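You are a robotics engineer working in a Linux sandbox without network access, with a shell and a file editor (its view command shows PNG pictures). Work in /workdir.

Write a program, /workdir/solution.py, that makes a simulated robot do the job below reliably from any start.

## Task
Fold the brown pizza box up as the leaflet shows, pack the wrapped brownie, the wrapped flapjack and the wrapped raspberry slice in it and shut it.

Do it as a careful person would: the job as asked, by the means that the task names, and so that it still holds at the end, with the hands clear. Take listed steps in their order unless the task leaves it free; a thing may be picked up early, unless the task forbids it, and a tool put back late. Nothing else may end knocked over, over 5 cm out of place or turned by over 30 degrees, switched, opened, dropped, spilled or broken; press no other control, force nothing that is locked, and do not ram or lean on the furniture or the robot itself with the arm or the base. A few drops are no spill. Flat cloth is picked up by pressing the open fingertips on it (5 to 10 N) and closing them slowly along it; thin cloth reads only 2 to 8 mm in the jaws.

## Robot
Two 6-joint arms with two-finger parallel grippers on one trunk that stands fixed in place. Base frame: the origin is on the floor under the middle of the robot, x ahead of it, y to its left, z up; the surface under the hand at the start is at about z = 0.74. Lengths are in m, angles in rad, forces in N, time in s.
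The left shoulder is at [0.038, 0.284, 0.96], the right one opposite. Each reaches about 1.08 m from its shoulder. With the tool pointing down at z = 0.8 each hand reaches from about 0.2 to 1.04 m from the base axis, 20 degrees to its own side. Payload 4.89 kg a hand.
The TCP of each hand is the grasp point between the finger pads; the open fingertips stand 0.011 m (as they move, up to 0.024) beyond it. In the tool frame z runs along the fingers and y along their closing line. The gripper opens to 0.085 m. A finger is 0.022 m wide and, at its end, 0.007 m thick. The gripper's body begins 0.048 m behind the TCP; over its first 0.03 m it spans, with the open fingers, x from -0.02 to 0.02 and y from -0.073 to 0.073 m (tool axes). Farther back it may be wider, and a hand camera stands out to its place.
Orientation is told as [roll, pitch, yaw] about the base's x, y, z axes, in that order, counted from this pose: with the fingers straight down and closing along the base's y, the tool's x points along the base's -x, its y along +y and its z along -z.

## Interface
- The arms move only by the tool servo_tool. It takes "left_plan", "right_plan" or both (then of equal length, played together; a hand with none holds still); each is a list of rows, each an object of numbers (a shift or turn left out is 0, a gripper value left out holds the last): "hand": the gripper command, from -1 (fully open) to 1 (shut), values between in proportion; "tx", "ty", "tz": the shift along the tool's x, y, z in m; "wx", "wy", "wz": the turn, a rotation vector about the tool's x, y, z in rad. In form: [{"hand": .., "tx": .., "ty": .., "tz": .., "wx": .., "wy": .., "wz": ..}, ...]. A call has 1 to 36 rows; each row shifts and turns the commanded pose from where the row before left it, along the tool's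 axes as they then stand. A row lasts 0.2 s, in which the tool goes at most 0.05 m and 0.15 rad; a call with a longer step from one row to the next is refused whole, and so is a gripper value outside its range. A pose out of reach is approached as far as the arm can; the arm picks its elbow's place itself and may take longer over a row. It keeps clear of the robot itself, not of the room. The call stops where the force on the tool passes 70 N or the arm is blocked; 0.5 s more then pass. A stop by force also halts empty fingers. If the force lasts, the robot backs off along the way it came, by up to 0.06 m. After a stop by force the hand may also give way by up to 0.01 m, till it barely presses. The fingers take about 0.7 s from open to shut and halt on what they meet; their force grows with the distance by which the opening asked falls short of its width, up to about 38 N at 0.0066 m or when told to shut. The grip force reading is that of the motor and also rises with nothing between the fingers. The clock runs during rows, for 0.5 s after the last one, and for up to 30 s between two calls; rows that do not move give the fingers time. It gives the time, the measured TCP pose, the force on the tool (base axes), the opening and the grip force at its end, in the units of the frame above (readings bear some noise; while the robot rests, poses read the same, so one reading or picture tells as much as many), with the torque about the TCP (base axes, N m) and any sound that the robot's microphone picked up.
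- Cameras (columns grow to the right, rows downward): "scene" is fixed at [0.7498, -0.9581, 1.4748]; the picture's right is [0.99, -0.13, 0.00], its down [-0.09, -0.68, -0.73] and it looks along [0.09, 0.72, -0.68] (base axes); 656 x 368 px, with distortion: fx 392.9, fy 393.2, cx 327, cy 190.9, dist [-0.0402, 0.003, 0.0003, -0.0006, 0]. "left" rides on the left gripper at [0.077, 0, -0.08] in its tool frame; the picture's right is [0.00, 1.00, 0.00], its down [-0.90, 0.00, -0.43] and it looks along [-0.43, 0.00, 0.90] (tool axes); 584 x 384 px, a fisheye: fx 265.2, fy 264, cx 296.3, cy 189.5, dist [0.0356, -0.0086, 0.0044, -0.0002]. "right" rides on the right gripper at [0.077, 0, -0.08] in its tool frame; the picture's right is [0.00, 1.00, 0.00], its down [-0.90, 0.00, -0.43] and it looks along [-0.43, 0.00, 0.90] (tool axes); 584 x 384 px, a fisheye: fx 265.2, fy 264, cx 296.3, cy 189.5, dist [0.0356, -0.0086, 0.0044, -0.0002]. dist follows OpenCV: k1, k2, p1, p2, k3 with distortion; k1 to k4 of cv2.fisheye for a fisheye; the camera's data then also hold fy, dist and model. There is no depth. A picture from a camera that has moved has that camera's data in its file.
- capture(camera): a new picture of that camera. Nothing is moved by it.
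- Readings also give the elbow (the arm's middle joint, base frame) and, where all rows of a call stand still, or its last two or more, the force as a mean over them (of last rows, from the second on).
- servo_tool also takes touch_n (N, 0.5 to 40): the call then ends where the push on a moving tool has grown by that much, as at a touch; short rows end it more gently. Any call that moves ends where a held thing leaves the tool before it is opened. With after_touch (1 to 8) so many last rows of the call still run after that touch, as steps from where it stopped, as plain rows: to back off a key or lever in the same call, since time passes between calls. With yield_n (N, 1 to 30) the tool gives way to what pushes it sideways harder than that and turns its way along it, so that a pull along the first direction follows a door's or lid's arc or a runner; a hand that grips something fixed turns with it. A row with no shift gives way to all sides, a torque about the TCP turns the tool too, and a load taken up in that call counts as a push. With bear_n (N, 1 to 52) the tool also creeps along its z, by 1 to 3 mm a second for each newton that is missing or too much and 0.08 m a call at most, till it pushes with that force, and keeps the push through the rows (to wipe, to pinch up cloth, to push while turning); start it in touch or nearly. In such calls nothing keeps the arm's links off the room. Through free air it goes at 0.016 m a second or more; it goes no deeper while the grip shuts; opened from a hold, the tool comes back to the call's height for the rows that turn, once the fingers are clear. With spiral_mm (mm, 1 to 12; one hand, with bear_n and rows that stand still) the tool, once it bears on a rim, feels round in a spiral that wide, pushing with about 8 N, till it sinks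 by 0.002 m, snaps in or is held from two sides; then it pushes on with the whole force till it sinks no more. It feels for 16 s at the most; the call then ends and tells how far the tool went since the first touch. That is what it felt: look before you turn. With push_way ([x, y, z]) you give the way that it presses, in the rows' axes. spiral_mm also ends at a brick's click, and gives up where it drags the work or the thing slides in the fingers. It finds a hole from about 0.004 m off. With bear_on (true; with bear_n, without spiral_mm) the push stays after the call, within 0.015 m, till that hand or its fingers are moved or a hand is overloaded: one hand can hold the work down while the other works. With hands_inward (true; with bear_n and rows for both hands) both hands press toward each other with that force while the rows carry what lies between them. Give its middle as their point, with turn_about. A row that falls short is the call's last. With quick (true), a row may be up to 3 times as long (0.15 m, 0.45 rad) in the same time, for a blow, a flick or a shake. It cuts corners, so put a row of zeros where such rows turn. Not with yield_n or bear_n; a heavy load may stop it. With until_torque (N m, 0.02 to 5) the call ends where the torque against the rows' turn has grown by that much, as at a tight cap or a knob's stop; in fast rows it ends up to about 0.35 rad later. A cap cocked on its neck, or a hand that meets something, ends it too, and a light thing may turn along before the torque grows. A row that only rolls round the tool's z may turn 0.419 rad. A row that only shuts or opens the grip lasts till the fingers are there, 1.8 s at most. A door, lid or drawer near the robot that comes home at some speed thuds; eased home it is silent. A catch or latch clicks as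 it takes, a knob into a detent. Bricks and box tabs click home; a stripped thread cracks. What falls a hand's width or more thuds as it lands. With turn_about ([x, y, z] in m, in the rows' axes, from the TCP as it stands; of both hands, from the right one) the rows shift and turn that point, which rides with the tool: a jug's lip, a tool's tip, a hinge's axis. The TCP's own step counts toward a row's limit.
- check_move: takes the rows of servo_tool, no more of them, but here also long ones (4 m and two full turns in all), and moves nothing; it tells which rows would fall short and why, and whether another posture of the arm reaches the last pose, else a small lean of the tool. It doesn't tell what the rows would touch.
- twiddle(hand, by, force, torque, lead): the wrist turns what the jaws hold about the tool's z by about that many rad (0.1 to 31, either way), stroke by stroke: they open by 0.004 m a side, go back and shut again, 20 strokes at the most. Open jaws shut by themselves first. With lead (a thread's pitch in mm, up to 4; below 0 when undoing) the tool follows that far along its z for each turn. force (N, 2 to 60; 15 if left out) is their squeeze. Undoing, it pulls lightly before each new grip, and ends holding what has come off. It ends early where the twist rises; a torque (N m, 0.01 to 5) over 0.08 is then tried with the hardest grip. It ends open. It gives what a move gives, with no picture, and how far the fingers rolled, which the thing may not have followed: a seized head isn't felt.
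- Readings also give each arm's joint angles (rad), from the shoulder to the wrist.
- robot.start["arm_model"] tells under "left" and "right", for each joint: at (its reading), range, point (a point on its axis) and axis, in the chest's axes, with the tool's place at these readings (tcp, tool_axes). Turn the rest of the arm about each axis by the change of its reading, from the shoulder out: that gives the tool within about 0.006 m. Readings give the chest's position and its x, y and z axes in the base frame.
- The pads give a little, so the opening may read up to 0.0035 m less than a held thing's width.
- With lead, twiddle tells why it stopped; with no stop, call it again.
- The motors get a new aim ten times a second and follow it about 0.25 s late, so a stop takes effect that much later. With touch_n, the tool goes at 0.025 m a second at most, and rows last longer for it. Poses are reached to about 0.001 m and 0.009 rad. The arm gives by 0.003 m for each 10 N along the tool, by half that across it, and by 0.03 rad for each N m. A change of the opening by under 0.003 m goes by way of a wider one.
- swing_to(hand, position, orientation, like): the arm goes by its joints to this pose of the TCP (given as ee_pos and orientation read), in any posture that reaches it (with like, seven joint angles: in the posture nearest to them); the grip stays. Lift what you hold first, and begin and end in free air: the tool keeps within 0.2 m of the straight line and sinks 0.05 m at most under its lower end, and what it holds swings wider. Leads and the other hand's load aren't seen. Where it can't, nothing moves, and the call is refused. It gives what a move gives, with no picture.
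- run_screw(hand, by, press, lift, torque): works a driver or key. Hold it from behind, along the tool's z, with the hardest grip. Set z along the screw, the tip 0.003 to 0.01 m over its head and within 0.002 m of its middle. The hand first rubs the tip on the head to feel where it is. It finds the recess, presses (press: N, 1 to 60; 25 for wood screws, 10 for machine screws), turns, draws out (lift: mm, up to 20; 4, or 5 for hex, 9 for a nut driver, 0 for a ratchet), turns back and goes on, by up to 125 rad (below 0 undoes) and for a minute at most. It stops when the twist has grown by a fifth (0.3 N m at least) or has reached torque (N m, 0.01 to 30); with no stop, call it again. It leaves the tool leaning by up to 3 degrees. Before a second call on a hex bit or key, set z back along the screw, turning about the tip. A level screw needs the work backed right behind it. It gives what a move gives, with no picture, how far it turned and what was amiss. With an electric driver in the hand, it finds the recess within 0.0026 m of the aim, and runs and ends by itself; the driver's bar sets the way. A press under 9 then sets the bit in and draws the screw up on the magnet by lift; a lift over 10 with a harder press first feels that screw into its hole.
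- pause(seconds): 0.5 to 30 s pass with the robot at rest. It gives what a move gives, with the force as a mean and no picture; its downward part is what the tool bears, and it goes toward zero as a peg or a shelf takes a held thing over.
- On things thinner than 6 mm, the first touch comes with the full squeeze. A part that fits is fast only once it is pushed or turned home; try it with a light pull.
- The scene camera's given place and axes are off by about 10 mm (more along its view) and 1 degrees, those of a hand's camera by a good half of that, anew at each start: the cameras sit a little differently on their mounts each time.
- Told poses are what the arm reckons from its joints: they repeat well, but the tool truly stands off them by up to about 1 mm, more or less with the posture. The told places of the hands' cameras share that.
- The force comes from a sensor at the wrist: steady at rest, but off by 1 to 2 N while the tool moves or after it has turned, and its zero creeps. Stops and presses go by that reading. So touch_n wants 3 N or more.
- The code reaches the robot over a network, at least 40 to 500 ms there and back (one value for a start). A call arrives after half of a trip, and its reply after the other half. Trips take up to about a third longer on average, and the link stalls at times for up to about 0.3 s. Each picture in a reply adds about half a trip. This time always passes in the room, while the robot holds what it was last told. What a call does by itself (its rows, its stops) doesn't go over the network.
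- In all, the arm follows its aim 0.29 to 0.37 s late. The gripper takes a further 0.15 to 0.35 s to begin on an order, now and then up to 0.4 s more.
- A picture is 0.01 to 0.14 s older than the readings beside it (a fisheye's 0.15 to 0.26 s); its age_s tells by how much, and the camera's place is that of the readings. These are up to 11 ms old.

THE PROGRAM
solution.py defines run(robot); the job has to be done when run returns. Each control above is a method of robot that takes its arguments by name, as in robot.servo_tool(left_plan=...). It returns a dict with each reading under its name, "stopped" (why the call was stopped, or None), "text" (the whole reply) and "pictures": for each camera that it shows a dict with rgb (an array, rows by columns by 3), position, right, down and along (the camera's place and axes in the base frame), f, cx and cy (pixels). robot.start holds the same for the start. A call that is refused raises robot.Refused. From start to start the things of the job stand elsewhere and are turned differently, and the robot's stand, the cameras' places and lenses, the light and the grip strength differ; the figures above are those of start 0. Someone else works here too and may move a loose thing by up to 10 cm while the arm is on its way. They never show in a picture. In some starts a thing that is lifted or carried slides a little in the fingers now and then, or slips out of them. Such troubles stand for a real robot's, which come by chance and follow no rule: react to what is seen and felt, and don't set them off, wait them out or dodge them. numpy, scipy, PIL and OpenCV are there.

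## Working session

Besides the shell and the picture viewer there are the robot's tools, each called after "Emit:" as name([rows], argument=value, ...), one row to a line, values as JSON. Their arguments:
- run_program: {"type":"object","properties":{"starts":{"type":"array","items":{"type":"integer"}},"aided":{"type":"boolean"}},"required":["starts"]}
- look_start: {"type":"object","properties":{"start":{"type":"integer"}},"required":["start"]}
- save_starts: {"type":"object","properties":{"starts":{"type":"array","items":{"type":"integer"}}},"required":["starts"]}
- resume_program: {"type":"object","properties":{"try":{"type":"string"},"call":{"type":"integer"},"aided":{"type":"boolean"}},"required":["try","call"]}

Start 0 reads:
t: 0.0
left_ee_pos: [0.5204, 0.2083, 1.0624]
left_orientation: [0.0, 0.0, 0.0]
left_ft_force: [0.0, 0.0, 0.0]
left_moment: [0.0, 0.0, 0.0]
left_grip_width: 0.0851
left_grasp_force: 0.0
left_joint angles: [0.164, 0.012, 0.0, 1.766, 1.778, 1.571, 0.162]
left_elbow: [0.0641, 0.412, 1.3851]
right_ee_pos: [0.6607, -0.3014, 1.0271]
right_orientation: [-0.002, -0.002, 0.0]
right_ft_force: [0.0, 0.0, 0.0]
right_moment: [0.0, 0.0, 0.0]
right_grip_width: 0.0851
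right_grasp_force: 0.0
right_joint angles: [-0.024, 0.281, 0.0, 1.546, 1.829, 1.573, -0.024]
right_elbow: [0.178, -0.4159, 1.368]
chest position: [0.0002, -0.0001, 0.96]
chest axes: [[1.0, -0.0004, 0.0], [0.0004, 1.0, 0.0], [0.0, 0.0, 1.0]]
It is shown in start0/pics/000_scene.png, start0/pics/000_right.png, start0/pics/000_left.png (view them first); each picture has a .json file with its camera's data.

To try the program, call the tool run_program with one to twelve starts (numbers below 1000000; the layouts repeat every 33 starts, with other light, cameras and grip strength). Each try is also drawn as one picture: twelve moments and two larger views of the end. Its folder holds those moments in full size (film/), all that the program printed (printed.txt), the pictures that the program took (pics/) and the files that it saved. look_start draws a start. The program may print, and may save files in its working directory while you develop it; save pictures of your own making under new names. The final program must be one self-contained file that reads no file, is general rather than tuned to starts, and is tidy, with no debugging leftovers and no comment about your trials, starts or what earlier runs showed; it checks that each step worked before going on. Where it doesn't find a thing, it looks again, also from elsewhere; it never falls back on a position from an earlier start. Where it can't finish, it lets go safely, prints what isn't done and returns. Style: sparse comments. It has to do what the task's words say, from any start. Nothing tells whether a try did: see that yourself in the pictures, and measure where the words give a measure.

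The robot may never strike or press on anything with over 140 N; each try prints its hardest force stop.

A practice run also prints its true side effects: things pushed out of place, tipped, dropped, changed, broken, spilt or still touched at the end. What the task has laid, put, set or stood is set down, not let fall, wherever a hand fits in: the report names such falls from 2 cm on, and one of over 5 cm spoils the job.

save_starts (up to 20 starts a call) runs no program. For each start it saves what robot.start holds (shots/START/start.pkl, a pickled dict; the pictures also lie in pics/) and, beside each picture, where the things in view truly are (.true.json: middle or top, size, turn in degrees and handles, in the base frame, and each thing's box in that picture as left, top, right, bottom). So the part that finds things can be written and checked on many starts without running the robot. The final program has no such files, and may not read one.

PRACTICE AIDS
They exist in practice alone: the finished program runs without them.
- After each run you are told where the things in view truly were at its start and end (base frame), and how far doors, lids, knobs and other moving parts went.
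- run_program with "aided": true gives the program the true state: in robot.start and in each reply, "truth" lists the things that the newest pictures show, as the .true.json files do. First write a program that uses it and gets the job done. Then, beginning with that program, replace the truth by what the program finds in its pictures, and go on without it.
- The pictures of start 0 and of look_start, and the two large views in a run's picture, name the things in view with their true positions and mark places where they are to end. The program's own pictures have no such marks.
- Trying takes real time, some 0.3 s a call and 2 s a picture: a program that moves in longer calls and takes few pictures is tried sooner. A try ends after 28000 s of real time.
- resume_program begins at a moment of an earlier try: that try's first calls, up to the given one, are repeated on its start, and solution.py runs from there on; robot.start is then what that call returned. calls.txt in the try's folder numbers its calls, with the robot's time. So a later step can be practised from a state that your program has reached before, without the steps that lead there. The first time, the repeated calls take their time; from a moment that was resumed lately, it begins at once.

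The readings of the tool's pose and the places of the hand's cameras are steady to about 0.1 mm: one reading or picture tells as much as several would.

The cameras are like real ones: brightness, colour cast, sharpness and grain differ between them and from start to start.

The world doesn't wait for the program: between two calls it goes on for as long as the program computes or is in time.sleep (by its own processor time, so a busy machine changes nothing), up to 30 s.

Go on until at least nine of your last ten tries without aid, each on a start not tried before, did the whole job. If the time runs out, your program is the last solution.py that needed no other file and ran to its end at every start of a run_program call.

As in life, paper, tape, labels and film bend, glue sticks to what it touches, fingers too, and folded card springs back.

```bash
cd /workdir; ls -laR . | head -60; cat start0/pics/*.json; nproc; free -g; python3 -V
```

```text
.:
total 16
drwxr-xr-x  4 agent agent 4096 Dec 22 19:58 .
drwxr-xr-x 22 root  root  4096 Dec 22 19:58 ..
drwxr-xr-x  2 agent agent 4096 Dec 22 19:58 pics
drwxr-xr-x  3 agent agent 4096 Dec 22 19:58 start0

./pics:
total 8
drwxr-xr-x 2 agent agent 4096 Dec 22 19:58 .
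drwxr-xr-x 4 agent agent 4096 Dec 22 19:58 ..

./start0:
total 12
drwxr-xr-x 3 agent agent 4096 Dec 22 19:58 .
drwxr-xr-x 4 agent agent 4096 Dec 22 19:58 ..
drwxr-xr-x 2 agent agent 4096 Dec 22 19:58 pics

./start0/pics:
total 960
drwxr-xr-x 2 agent agent   4096 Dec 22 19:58 .
drwxr-xr-x 3 agent agent   4096 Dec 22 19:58 ..
-rw-r--r-- 1 agent agent    270 Jan  1  1970 000_left.json
-rw-r--r-- 1 agent agent 298365 Jan  1  1970 000_left.png
-rw-r--r-- 1 agent agent    273 Jan  1  1970 000_right.json
-rw-r--r-- 1 agent agent 289869 Jan  1  1970 000_right.png
-rw-r--r-- 1 agent agent    277 Jan  1  1970 000_scene.json
-rw-r--r-- 1 agent agent 371230 Jan  1  1970 000_scene.png
{"position": [0.4425, 0.2078, 1.1426], "right": [0.0, 1.0, -0.0007], "down": [0.9027, 0.0002, 0.4302], "along": [0.4302, -0.0006, -0.9027], "f": 265.2, "cx": 296.3, "cy": 189.5, "fy": 264.0, "dist": [0.0356, -0.0086, 0.0044, -0.0002], "model": "fisheye", "age_s": 0.212}{"position": [0.5843, -0.302, 1.1066], "right": [-0.0001, 1.0, -0.0019], "down": [0.9021, 0.001, 0.4315], "along": [0.4315, -0.0016, -0.9021], "f": 265.2, "cx": 296.3, "cy": 189.5, "fy": 264.0, "dist": [0.0356, -0.0086, 0.0044, -0.0002], "model": "fisheye", "age_s": 0.214}{"position": [0.7498, -0.9581, 1.4748], "right": [0.9918, -0.1276, 0.0], "down": [-0.0871, -0.6773, -0.7305], "along": [0.0932, 0.7246, -0.6829], "f": 392.9, "cx": 327.0, "cy": 190.9, "fy": 393.2, "dist": [-0.0402, 0.003, 0.0003, -0.0006, 0], "model": "radial", "age_s": 0.042}2
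               total        used        free      shared  buff/cache   available
Mem:               3           0           3           0           0           3
Swap:              0           0           0
Python 3.13.15
```

View /workdir/start0/pics/000_scene.png

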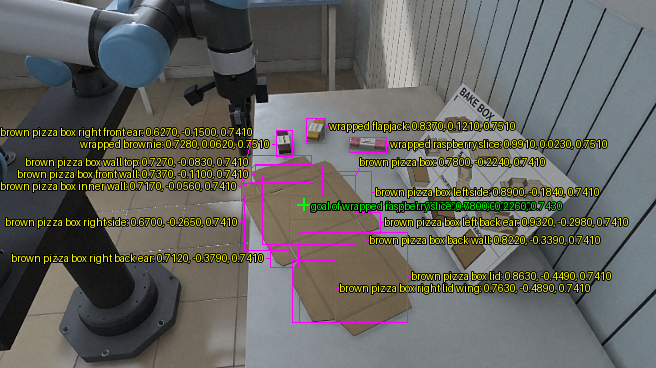

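View /workdir/start0/pics/000_right.png

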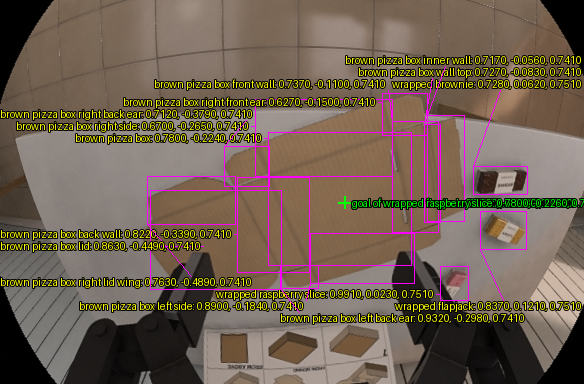

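View /workdir/start0/pics/000_left.png

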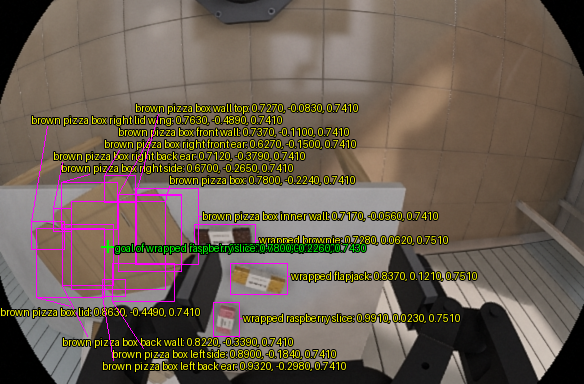

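Emit:
save_starts(starts=[0,1,2,3,4,5,6,7,8,9,10,11,12,13,14,15,16,17,18,19])

```text
shots/0: start.pkl, pics/000_scene.true.json, pics/000_right.true.json, pics/000_left.true.json
shots/1: start.pkl, pics/000_scene.true.json, pics/000_right.true.json, pics/000_left.true.json
shots/2: start.pkl, pics/000_scene.true.json, pics/000_right.true.json, pics/000_left.true.json
shots/3: start.pkl, pics/000_scene.true.json, pics/000_right.true.json, pics/000_left.true.json
shots/4: start.pkl, pics/000_scene.true.json, pics/000_right.true.json, pics/000_left.true.json
shots/5: start.pkl, pics/000_scene.true.json, pics/000_right.true.json, pics/000_left.true.json
shots/6: start.pkl, pics/000_scene.true.json, pics/000_right.true.json, pics/000_left.true.json
shots/7: start.pkl, pics/000_scene.true.json, pics/000_right.true.json, pics/000_left.true.json
shots/8: start.pkl, pics/000_scene.true.json, pics/000_right.true.json, pics/000_left.true.json
shots/9: start.pkl, pics/000_scene.true.json, pics/000_right.true.json, pics/000_left.true.json
shots/10: start.pkl, pics/000_scene.true.json, pics/000_right.true.json, pics/000_left.true.json
shots/11: start.pkl, pics/000_scene.true.json, pics/000_right.true.json, pics/000_left.true.json
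shots/12: start.pkl, pics/000_scene.true.json, pics/000_right.true.json, pics/000_left.true.json
shots/13: start.pkl, pics/000_scene.true.json, pics/000_right.true.json, pics/000_left.true.json
shots/14: start.pkl, pics/000_scene.true.json, pics/000_right.true.json, pics/000_left.true.json
shots/15: start.pkl, pics/000_scene.true.json, pics/000_right.true.json, pics/000_left.true.json
shots/16: start.pkl, pics/000_scene.true.json, pics/000_right.true.json, pics/000_left.true.json
shots/17: start.pkl, pics/000_scene.true.json, pics/000_right.true.json, pics/000_left.true.json
shots/18: start.pkl, pics/000_scene.true.json, pics/000_right.true.json, pics/000_left.true.json
shots/19: start.pkl, pics/000_scene.true.json, pics/000_right.true.json, pics/000_left.true.json
```

```bash
cd /workdir; ls -R shots | head -40; python3 -c "import numpy, scipy, cv2, PIL; print(numpy.__version__, scipy.__version__, cv2.__version__, PIL.__version__)"; pip list 2>/dev/null
```

```text
shots:
0
1
10
11
12
13
14
15
16
17
18
19
2
3
4
5
6
7
8
9

shots/0:
pics
start.pkl

shots/0/pics:
000_left.json
000_left.png
000_left.true.json
000_right.json
000_right.png
000_right.true.json
000_scene.json
000_scene.png
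000_scene.true.json

shots/1:
pics
start.pkl
2.3.5 1.16.1 4.12.0 12.3.0
```

Emit:
save_starts(starts=[20,21,22,23,24,25,26,27,28,29,30,31,32])

```text
shots/20: start.pkl, pics/000_scene.true.json, pics/000_right.true.json, pics/000_left.true.json
shots/21: start.pkl, pics/000_scene.true.json, pics/000_right.true.json, pics/000_left.true.json
shots/22: start.pkl, pics/000_scene.true.json, pics/000_right.true.json, pics/000_left.true.json
shots/23: start.pkl, pics/000_scene.true.json, pics/000_right.true.json, pics/000_left.true.json
shots/24: start.pkl, pics/000_scene.true.json, pics/000_right.true.json, pics/000_left.true.json
shots/25: start.pkl, pics/000_scene.true.json, pics/000_right.true.json, pics/000_left.true.json
shots/26: start.pkl, pics/000_scene.true.json, pics/000_right.true.json, pics/000_left.true.json
shots/27: start.pkl, pics/000_scene.true.json, pics/000_right.true.json, pics/000_left.true.json
shots/28: start.pkl, pics/000_scene.true.json, pics/000_right.true.json, pics/000_left.true.json
shots/29: start.pkl, pics/000_scene.true.json, pics/000_right.true.json, pics/000_left.true.json
shots/30: start.pkl, pics/000_scene.true.json, pics/000_right.true.json, pics/000_left.true.json
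shots/31: start.pkl, pics/000_scene.true.json, pics/000_right.true.json, pics/000_left.true.json
shots/32: start.pkl, pics/000_scene.true.json, pics/000_right.true.json, pics/000_left.true.json
```

```bash
cd /workdir; cat shots/0/pics/000_right.true.json; echo; python3 -c "
import pickle
d=pickle.load(open('shots/0/start.pkl','rb'))
for k,v in d.items():
    if k=='pictures':
        for c,p in v.items(): print(c,{a:(b.shape if hasattr(b,'shape') and b.ndim==3 else b) for a,b in p.items()})
    else: print(k,':',v)
"
```

```text
{"time_s": 0.0, "things": [{"name": "brown pizza box", "centre": [0.78, -0.224, 0.741], "size": [0.183, 0.193, 0.003], "yaw": -160.0, "tilt": 0, "foot_top_z": [0.74, 0.743], "box": [268, 132, 411, 265]}, {"name": "wrapped brownie", "centre": [0.728, 0.062, 0.751], "size": [0.112, 0.04, 0.022], "yaw": -86.0, "tilt": 0, "foot_top_z": [0.74, 0.762], "box": [473, 166, 527, 194]}, {"name": "brown pizza box inside", "top": [0.78, -0.226, 0.743], "size": [0.156, 0.156], "yaw": -160.0}, {"name": "wrapped flapjack", "centre": [0.837, 0.121, 0.751], "size": [0.112, 0.04, 0.022], "yaw": -109.0, "tilt": 0, "foot_top_z": [0.74, 0.762], "box": [480, 211, 526, 249]}, {"name": "wrapped raspberry slice", "centre": [0.991, 0.023, 0.751], "size": [0.112, 0.04, 0.022], "yaw": 163.0, "tilt": 0, "foot_top_z": [0.74, 0.762], "box": [440, 266, 468, 300]}, {"name": "brown pizza box right side", "centre": [0.67, -0.265, 0.741], "moves": "turns", "axis": [-0.35, 0.94, 0.0], "pivot": [0.694, -0.256, 0.741], "now": 0.0, "shut_open": [90.0, 0.0], "box": [255, 99, 392, 176]}, {"name": "brown pizza box right back ear", "centre": [0.712, -0.379, 0.741], "handles": [[0.724, -0.398, 0.741]], "moves": "turns", "axis": [-0.94, -0.35, 0.0], "pivot": [0.702, -0.353, 0.741], "now":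 0.0, "shut_open": [90.0, 0.0], "box": [224, 146, 269, 186]}, {"name": "brown pizza box right front ear", "centre": [0.627, -0.15, 0.741], "handles": [[0.624, -0.127, 0.741]], "moves": "turns", "axis": [0.94, 0.35, 0.0], "pivot": [0.637, -0.178, 0.741], "now": -0.0, "shut_open": [90.0, 0.0], "box": [382, 93, 427, 135]}, {"name": "brown pizza box back wall", "centre": [0.822, -0.339, 0.741], "moves": "turns", "axis": [-0.94, -0.35, 0.0], "pivot": [0.813, -0.315, 0.741], "now": -0.0, "shut_open": [90.0, 0.0], "box": [237, 177, 309, 272]}, {"name": "brown pizza box front wall", "centre": [0.737, -0.11, 0.741], "moves": "turns", "axis": [0.94, 0.35, 0.0], "pivot": [0.746, -0.134, 0.741], "now": -0.0, "shut_open": [90.0, 0.0], "box": [392, 121, 438, 232]}, {"name": "brown pizza box right lid wing", "centre": [0.763, -0.489, 0.741], "handles": [[0.754, -0.505, 0.741]], "moves": "turns", "axis": [-0.35, 0.94, 0.0], "pivot": [0.781, -0.479, 0.741], "now": 0.0, "shut_open": [90.0, 0.0], "box": [147, 176, 235, 224]}, {"name": "brown pizza box wall top", "centre": [0.727, -0.083, 0.741], "moves": "turns", "axis": [0.94, 0.35, 0.0], "pivot": [0.729, -0.086, 0.741], "now": -0.0, "shut_open": [90.0, 0.0], "box": [424, 124, 440, 222]}, {"name": "brown pizza box lid", "centre": [0.863, -0.449, 0.741], "moves": "turns", "axis": [-0.94, -0.35, 0.0], "pivot": [0.831, -0.363, 0.741], "now": 0.0, "shut_open": [90.0, 0.0], "box": [150, 190, 281, 289]}, {"name": "brown pizza box inner wall", "centre": [0.717, -0.056, 0.741], "handles": [[0.711, -0.04, 0.741]], "moves": "turns", "axis": [0.94, 0.35, 0.0], "pivot": [0.726, -0.079, 0.741], "now": 0.0, "shut_open": [90.0, 0.0], "box": [427, 115, 464, 221]}, {"name": "brown pizza box left side", "centre": [0.89, -0.184, 0.741], "moves": "turns", "axis":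 [0.35, -0.94, 0.0], "pivot": [0.866, -0.193, 0.741], "now": 0.0, "shut_open": [90.0, 0.0], "box": [310, 233, 414, 283]}, {"name": "brown pizza box left back ear", "centre": [0.932, -0.298, 0.741], "handles": [[0.93, -0.322, 0.741]], "moves": "turns", "axis": [-0.94, -0.35, 0.0], "pivot": [0.922, -0.271, 0.741], "now": 0.0, "shut_open": [90.0, 0.0], "box": [280, 265, 318, 288]}]}
stopped : None
text : t: 0.0
left_ee_pos: [0.5204, 0.2083, 1.0624]
left_orientation: [0.0, 0.0, 0.0]
left_ft_force: [0.0, 0.0, 0.0]
left_moment: [0.0, 0.0, 0.0]
left_grip_width: 0.0851
left_grasp_force: 0.0
left_joint angles: [0.164, 0.012, 0.0, 1.766, 1.778, 1.571, 0.162]
left_elbow: [0.0641, 0.412, 1.3851]
right_ee_pos: [0.6607, -0.3014, 1.0271]
right_orientation: [-0.002, -0.002, 0.0]
right_ft_force: [0.0, 0.0, 0.0]
right_moment: [0.0, 0.0, 0.0]
right_grip_width: 0.0851
right_grasp_force: 0.0
right_joint angles: [-0.024, 0.281, 0.0, 1.546, 1.829, 1.573, -0.024]
right_elbow: [0.178, -0.4159, 1.368]
chest position: [0.0002, -0.0001, 0.96]
chest axes: [[1.0, -0.0004, 0.0], [0.0004, 1.0, 0.0], [0.0, 0.0, 1.0]]
t : 0.0
left_ee_pos : [0.5204, 0.2083, 1.0624]
left_orientation : [0.0, 0.0, 0.0]
left_ft_force : [0.0, 0.0, 0.0]
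left_moment : [0.0, 0.0, 0.0]
left_grip_width : 0.0851
left_grasp_force : 0.0
left_joint angles : [0.164, 0.012, 0.0, 1.766, 1.778, 1.571, 0.162]
left_elbow : [0.0641, 0.412, 1.3851]
right_ee_pos : [0.6607, -0.3014, 1.0271]
right_orientation : [-0.002, -0.002, 0.0]
right_ft_force : [0.0, 0.0, 0.0]
right_moment : [0.0, 0.0, 0.0]
right_grip_width : 0.0851
right_grasp_force : 0.0
right_joint angles : [-0.024, 0.281, 0.0, 1.546, 1.829, 1.573, -0.024]
right_elbow : [0.178, -0.4159, 1.368]
chest position : [0.0002, -0.0001, 0.96]
chest axes : [[1.0, -0.0004, 0.0], [0.0004, 1.0, 0.0], [0.0, 0.0, 1.0]]
scene {'position': array([ 0.7498, -0.9581,  1.4748]), 'right': array([ 0.9918, -0.1276,  0.    ]), 'down': array([-0.0871, -0.6773, -0.7305]), 'along': array([ 0.0932,  0.7246, -0.6829]), 'f': 392.9, 'cx': 327.0, 'cy': 190.9, 'fy': 393.2, 'dist': array([-0.0402,  0.003 ,  0.0003, -0.0006,  0.    ]), 'model': 'radial', 'age_s': 0.042, 'rgb': (368, 656, 3)}
right {'position': array([ 0.5843, -0.302 ,  1.1066]), 'right': array([-1.0e-04,  1.0e+00, -1.9e-03]), 'down': array([0.9021, 0.001 , 0.4315]), 'along': array([ 0.4315, -0.0016, -0.9021]), 'f': 265.2, 'cx': 296.3, 'cy': 189.5, 'fy': 264.0, 'dist': array([ 0.0356, -0.0086,  0.0044, -0.0002]), 'model': 'fisheye', 'age_s': 0.214, 'rgb': (384, 584, 3)}
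left {'position': array([0.4425, 0.2078, 1.1426]), 'right': array([ 0.e+00,  1.e+00, -7.e-04]), 'down': array([9.027e-01, 2.000e-04, 4.302e-01]), 'along': array([ 4.302e-01, -6.000e-04, -9.027e-01]), 'f': 265.2, 'cx': 296.3, 'cy': 189.5, 'fy': 264.0, 'dist': array([ 0.0356, -0.0086,  0.0044, -0.0002]), 'model': 'fisheye', 'age_s': 0.212, 'rgb': (384, 584, 3)}
arm_model : {'left': {'at': [0.16319, 0.01204, 0.0, 1.76558, 1.77762, 1.57115, 0.16301], 'range': [[-2.96706, 2.96706], [-1.65806, 1.95477], [0.0, 0.0], [0.03491, 2.86234], [-1.15192, 4.76475], [-2.96706, 2.96706], [-3.05433, 3.05433]], 'point': [[0.06, 0.42, 0.0], [0.0376, 0.2838, 0.0], [0.0376, 0.2838, 0.0], [0.0639, 0.4123, 0.425], [0.4425, 0.3499, 0.3445], [0.4218, 0.2246, 0.3445], [0.5205, 0.2084, 0.2445]], 'axis': [[0.0, 0.0, -1.0], [0.1625, 0.9867, 0.0], [0.0, 0.0, 0.0], [0.1625, 0.9867, 0.0], [-0.1625, -0.9867, 0.0], [0.9867, -0.1625, 0.0002], [-0.0002, -0.0003, 1.0]], 'slides': [False, False, False, False, False, False, False], 'tcp': [0.5205, 0.2084, 0.1025], 'tool_axes': [[-1.0, 0.0002, -0.0002], [0.0002, 1.0, 0.0003], [0.0002, 0.0003, -1.0]]}, 'right': {'at': [-0.02496, 0.28135, 0.0, 1.54601, 1.82876, 1.57184, -0.02478], 'range': [[-2.96706, 2.96706], [-1.65806, 1.95477], [0.0, 0.0], [0.03491, 2.86234], [-1.15192, 4.76475], [-2.96706, 2.96706], [-3.05433, 3.05433]], 'point': [[0.06, -0.42, 0.0], [0.0635, -0.282, 0.0], [0.0635, -0.282, 0.0], [0.1781, -0.416, 0.4083], [0.5572, -0.4254, 0.3088], [0.5604, -0.2985, 0.3088], [0.6605, -0.3011, 0.2089]], 'axis': [[0.0, 0.0, 1.0], [0.025, 0.9997, 0.0], [0.0, 0.0, 0.0], [0.025, 0.9997, 0.0], [-0.025, -0.9997, 0.0], [-0.9997, 0.025, -0.0013], [0.0013, -0.001, -1.0]], 'slides': [False, False, False, False, False, False, False], 'tcp': [0.6606, -0.3012, 0.0669], 'tool_axes':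 [[-1.0, 0.0003, -0.0013], [0.0003, 1.0, -0.001], [0.0013, -0.001, -1.0]]}}
```

```bash
cd /workdir; mkdir -p tmp; cat > ov.py <<'E'
import json,glob,pickle,numpy as np,cv2
for s in range(33):
    T={}
    for c in ['scene','right','left']:
        for t in json.load(open(f'shots/{s}/pics/000_{c}.true.json'))['things']: T[t['name']]=t
    d=pickle.load(open(f'shots/{s}/start.pkl','rb'))
    b=T['brown pizza box']
    print(s,b['centre'],b['size'],b['yaw'],'|',[(T[n]['centre'][:2],T[n]['yaw'],T[n]['size']) if n in T else None for n in ['wrapped brownie','wrapped flapjack','wrapped raspberry slice']], [n for n in T if 'pizza' not in n and 'wrapped' not in n], d['pictures']['scene']['position'].round(2))
ims=[cv2.imread(f'shots/{s}/pics/000_scene.png') for s in range(33)]
for k in range(0,33,12):
    g=ims[k:k+12]
    g=[cv2.putText(cv2.resize(i,(656,368)),str(k+j),(10,30),0,1,(0,0,255),2) for j,i in enumerate(g)]
    while len(g)<12: g.append(g[0]*0)
    cv2.imwrite(f'tmp/ov{k}.png',np.vstack([np.hstack(g[i:i+3]) for i in range(0,12,3)]))
E
python3 ov.py
```

```text
0 [0.78, -0.224, 0.741] [0.183, 0.193, 0.003] -160.0 | [([0.728, 0.062], -86.0, [0.112, 0.04, 0.022]), ([0.837, 0.121], -109.0, [0.112, 0.04, 0.022]), ([0.991, 0.023], 163.0, [0.112, 0.04, 0.022])] [] [ 0.75 -0.96  1.47]
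1 [0.739, -0.2, 0.741] [0.183, 0.193, 0.003] -173.0 | [([0.682, 0.141], -86.0, [0.112, 0.04, 0.022]), ([0.754, 0.298], -172.0, [0.112, 0.04, 0.022]), ([0.931, 0.187], 3.0, [0.112, 0.04, 0.022])] [] [0.23 0.27 1.6 ]
2 [0.821, -0.167, 0.741] [0.183, 0.193, 0.003] -177.0 | [([0.71, 0.342], 36.0, [0.112, 0.04, 0.022]), ([0.77, 0.162], -17.0, [0.112, 0.04, 0.022]), ([0.949, 0.169], 3.0, [0.112, 0.04, 0.022])] [] [ 0.35 -0.76  1.99]
3 [0.788, -0.129, 0.741] [0.183, 0.193, 0.003] -170.0 | [([0.745, 0.137], -151.0, [0.112, 0.04, 0.022]), ([1.062, 0.126], -90.0, [0.112, 0.04, 0.022]), ([0.949, 0.093], 160.0, [0.112, 0.04, 0.022])] [] [ 0.19 -1.06  1.55]
4 [0.799, -0.187, 0.741] [0.183, 0.193, 0.003] -153.0 | [([0.727, 0.225], 31.0, [0.112, 0.04, 0.022]), ([0.77, 0.094], 5.0, [0.112, 0.04, 0.022]), ([0.874, 0.124], -97.0, [0.112, 0.04, 0.022])] [] [ 0.6  -0.88  1.42]
5 [0.769, -0.077, 0.741] [0.183, 0.193, 0.003] -166.0 | [([0.647, 0.213], 63.0, [0.112, 0.04, 0.022]), ([0.819, 0.32], 121.0, [0.112, 0.04, 0.022]), ([0.975, 0.304], -144.0, [0.112, 0.04, 0.022])] [] [ 0.65 -0.63  1.66]
6 [0.825, -0.28, 0.741] [0.183, 0.193, 0.003] 171.0 | [([0.784, -0.042], 179.0, [0.112, 0.04, 0.022]), ([0.844, 0.071], 33.0, [0.112, 0.04, 0.022]), ([0.963, 0.148], -115.0, [0.112, 0.04, 0.022])] [] [ 0.56 -0.82  1.6 ]
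7 [0.747, -0.31, 0.741] [0.183, 0.193, 0.003] 172.0 | [([0.772, 0.006], -27.0, [0.112, 0.04, 0.022]), ([0.992, 0.015], 4.0, [0.112, 0.04, 0.022]), ([0.726, 0.156], 39.0, [0.112, 0.04, 0.022])] [] [ 0.16 -0.81  1.39]
8 [0.788, -0.231, 0.741] [0.183, 0.193, 0.003] 5.0 | [([0.686, 0.27], -85.0, [0.112, 0.04, 0.022]), ([0.935, 0.048], 71.0, [0.112, 0.04, 0.022]), ([0.903, 0.209], 96.0, [0.112, 0.04, 0.022])] [] [ 0.6  -0.71  1.52]
9 [0.779, -0.182, 0.741] [0.183, 0.193, 0.003] -165.0 | [([0.688, 0.192], -163.0, [0.112, 0.04, 0.022]), ([0.671, 0.037], -155.0, [0.112, 0.04, 0.022]), ([1.026, 0.086], 90.0, [0.112, 0.04, 0.022])] [] [0.52 0.79 1.73]
10 [0.752, -0.263, 0.741] [0.183, 0.193, 0.003] 169.0 | [([0.672, 0.09], 142.0, [0.112, 0.04, 0.022]), ([0.818, 0.07], -78.0, [0.112, 0.04, 0.022]), ([0.943, 0.091], 24.0, [0.112, 0.04, 0.022])] [] [ 0.32 -0.96  1.35]
11 [0.773, -0.22, 0.741] [0.183, 0.193, 0.003] -178.0 | [([0.709, 0.106], 44.0, [0.112, 0.04, 0.022]), ([0.843, 0.102], -100.0, [0.112, 0.04, 0.022]), ([0.994, 0.152], 154.0, [0.112, 0.04, 0.022])] [] [0.52 0.59 1.38]
12 [0.768, -0.138, 0.741] [0.183, 0.193, 0.003] -169.0 | [([0.732, 0.164], 65.0, [0.112, 0.04, 0.022]), ([0.879, 0.103], 99.0, [0.112, 0.04, 0.022]), ([1.03, 0.038], -81.0, [0.112, 0.04, 0.022])] [] [ 0.68 -0.74  1.54]
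13 [0.77, -0.15, 0.741] [0.183, 0.193, 0.003] 174.0 | [([0.662, 0.227], -92.0, [0.112, 0.04, 0.022]), ([0.823, 0.178], -174.0, [0.112, 0.04, 0.022]), ([1.022, 0.149], 116.0, [0.112, 0.04, 0.022])] [] [ 0.33 -0.74  1.49]
14 [0.792, -0.228, 0.741] [0.183, 0.193, 0.003] 147.0 | [([0.733, 0.141], 159.0, [0.112, 0.04, 0.022]), ([0.821, 0.261], 65.0, [0.112, 0.04, 0.022]), ([0.964, 0.092], 73.0, [0.112, 0.04, 0.022])] [] [0.39 0.3  1.71]
15 [0.765, -0.22, 0.741] [0.183, 0.193, 0.003] 169.0 | [([0.637, 0.067], -101.0, [0.112, 0.04, 0.022]), ([0.796, 0.208], 58.0, [0.112, 0.04, 0.022]), ([0.947, 0.162], -130.0, [0.112, 0.04, 0.022])] [] [ 0.36 -1.13  1.71]
16 [0.761, -0.283, 0.741] [0.183, 0.193, 0.003] 151.0 | [([0.714, 0.25], 57.0, [0.112, 0.04, 0.022]), ([0.835, 0.13], 173.0, [0.112, 0.04, 0.022]), ([0.882, -0.007], 82.0, [0.112, 0.04, 0.022])] [] [ 0.14 -0.72  1.48]
17 [0.82, -0.293, 0.741] [0.183, 0.193, 0.003] 174.0 | [([0.659, 0.015], 15.0, [0.112, 0.04, 0.022]), ([0.785, 0.078], -115.0, [0.112, 0.04, 0.022]), ([0.931, 0.085], 111.0, [0.112, 0.04, 0.022])] [] [0.34 0.54 1.84]
18 [0.751, -0.242, 0.741] [0.183, 0.193, 0.003] 150.0 | [([0.714, 0.174], 64.0, [0.112, 0.04, 0.022]), ([0.932, 0.068], -110.0, [0.112, 0.04, 0.022]), ([0.71, 0.04], 26.0, [0.112, 0.04, 0.022])] [] [ 0.56 -0.99  1.4 ]
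19 [0.778, -0.312, 0.741] [0.183, 0.193, 0.003] 154.0 | [([0.664, 0.008], 107.0, [0.112, 0.04, 0.022]), ([0.771, 0.11], 127.0, [0.112, 0.04, 0.022]), ([0.901, 0.206], 20.0, [0.112, 0.04, 0.022])] [] [ 0.61 -0.85  1.64]
20 [0.777, -0.172, 0.741] [0.183, 0.193, 0.003] -160.0 | [([0.722, 0.151], -13.0, [0.112, 0.04, 0.022]), ([0.784, 0.257], -158.0, [0.112, 0.04, 0.022]), ([0.841, 0.128], 87.0, [0.112, 0.04, 0.022])] [] [0.6  0.8  1.73]
21 [0.797, -0.198, 0.741] [0.183, 0.193, 0.003] 166.0 | [([0.717, 0.139], 139.0, [0.112, 0.04, 0.022]), ([0.824, 0.068], -72.0, [0.112, 0.04, 0.022]), ([0.853, 0.242], 82.0, [0.112, 0.04, 0.022])] [] [ 0.6  -0.87  1.46]
22 [0.745, -0.111, 0.741] [0.183, 0.193, 0.003] -179.0 | [([0.742, 0.171], -93.0, [0.112, 0.04, 0.022]), ([0.827, 0.169], 63.0, [0.112, 0.04, 0.022]), ([0.949, -0.035], -70.0, [0.112, 0.04, 0.022])] [] [ 0.53 -0.83  1.32]
23 [0.792, -0.098, 0.741] [0.183, 0.193, 0.003] -145.0 | [([0.732, 0.164], -12.0, [0.112, 0.04, 0.022]), ([0.82, 0.272], 15.0, [0.112, 0.04, 0.022]), ([0.956, 0.178], -15.0, [0.112, 0.04, 0.022])] [] [0.65 0.18 1.73]
24 [0.771, -0.213, 0.741] [0.183, 0.193, 0.003] -173.0 | [([0.625, 0.009], -85.0, [0.112, 0.04, 0.022]), ([0.751, 0.071], 122.0, [0.112, 0.04, 0.022]), ([0.876, 0.032], 158.0, [0.112, 0.04, 0.022])] [] [ 0.53 -0.9   1.4 ]
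25 [0.792, -0.263, 0.741] [0.183, 0.193, 0.003] 174.0 | [([0.684, 0.076], 90.0, [0.112, 0.04, 0.022]), ([0.853, 0.205], -122.0, [0.112, 0.04, 0.022]), ([0.825, 0.057], -169.0, [0.112, 0.04, 0.022])] [] [0.53 0.34 1.68]
26 [0.83, -0.157, 0.741] [0.183, 0.193, 0.003] -179.0 | [([0.731, 0.234], 26.0, [0.112, 0.04, 0.022]), ([0.954, 0.092], -133.0, [0.112, 0.04, 0.022]), ([0.866, 0.299], -111.0, [0.112, 0.04, 0.022])] [] [0.27 0.61 1.36]
27 [0.794, -0.061, 0.741] [0.183, 0.193, 0.003] 161.0 | [([0.667, 0.2], 9.0, [0.112, 0.04, 0.022]), ([0.724, 0.317], -92.0, [0.112, 0.04, 0.022]), ([0.868, 0.276], -25.0, [0.112, 0.04, 0.022])] [] [0.75 0.8  1.36]
28 [0.805, -0.194, 0.741] [0.183, 0.193, 0.003] -163.0 | [([0.945, 0.203], 29.0, [0.112, 0.04, 0.022]), ([0.763, 0.089], -91.0, [0.112, 0.04, 0.022]), ([0.974, 0.069], 172.0, [0.112, 0.04, 0.022])] [] [0.61 0.93 1.55]
29 [0.74, -0.139, 0.741] [0.183, 0.193, 0.003] 179.0 | [([0.676, 0.226], 152.0, [0.112, 0.04, 0.022]), ([0.891, 0.317], 137.0, [0.112, 0.04, 0.022]), ([0.852, 0.176], -73.0, [0.112, 0.04, 0.022])] [] [ 0.59 -0.89  1.38]
30 [0.754, -0.179, 0.741] [0.183, 0.193, 0.003] -179.0 | [([0.745, 0.097], -173.0, [0.112, 0.04, 0.022]), ([0.759, 0.212], -162.0, [0.112, 0.04, 0.022]), ([0.944, 0.096], 25.0, [0.112, 0.04, 0.022])] [] [ 0.02 -0.83  1.65]
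31 [0.797, -0.176, 0.741] [0.183, 0.193, 0.003] -175.0 | [([0.715, 0.357], 70.0, [0.112, 0.04, 0.022]), ([0.869, 0.124], 4.0, [0.112, 0.04, 0.022]), ([1.035, 0.15], -172.0, [0.112, 0.04, 0.022])] [] [ 0.57 -0.62  1.68]
32 [0.782, -0.096, 0.741] [0.183, 0.193, 0.003] 169.0 | [([0.668, 0.177], -85.0, [0.112, 0.04, 0.022]), ([0.859, 0.249], -76.0, [0.112, 0.04, 0.022]), ([1.019, -0.006], 142.0, [0.112, 0.04, 0.022])] [] [0.54 0.46 1.63]
```

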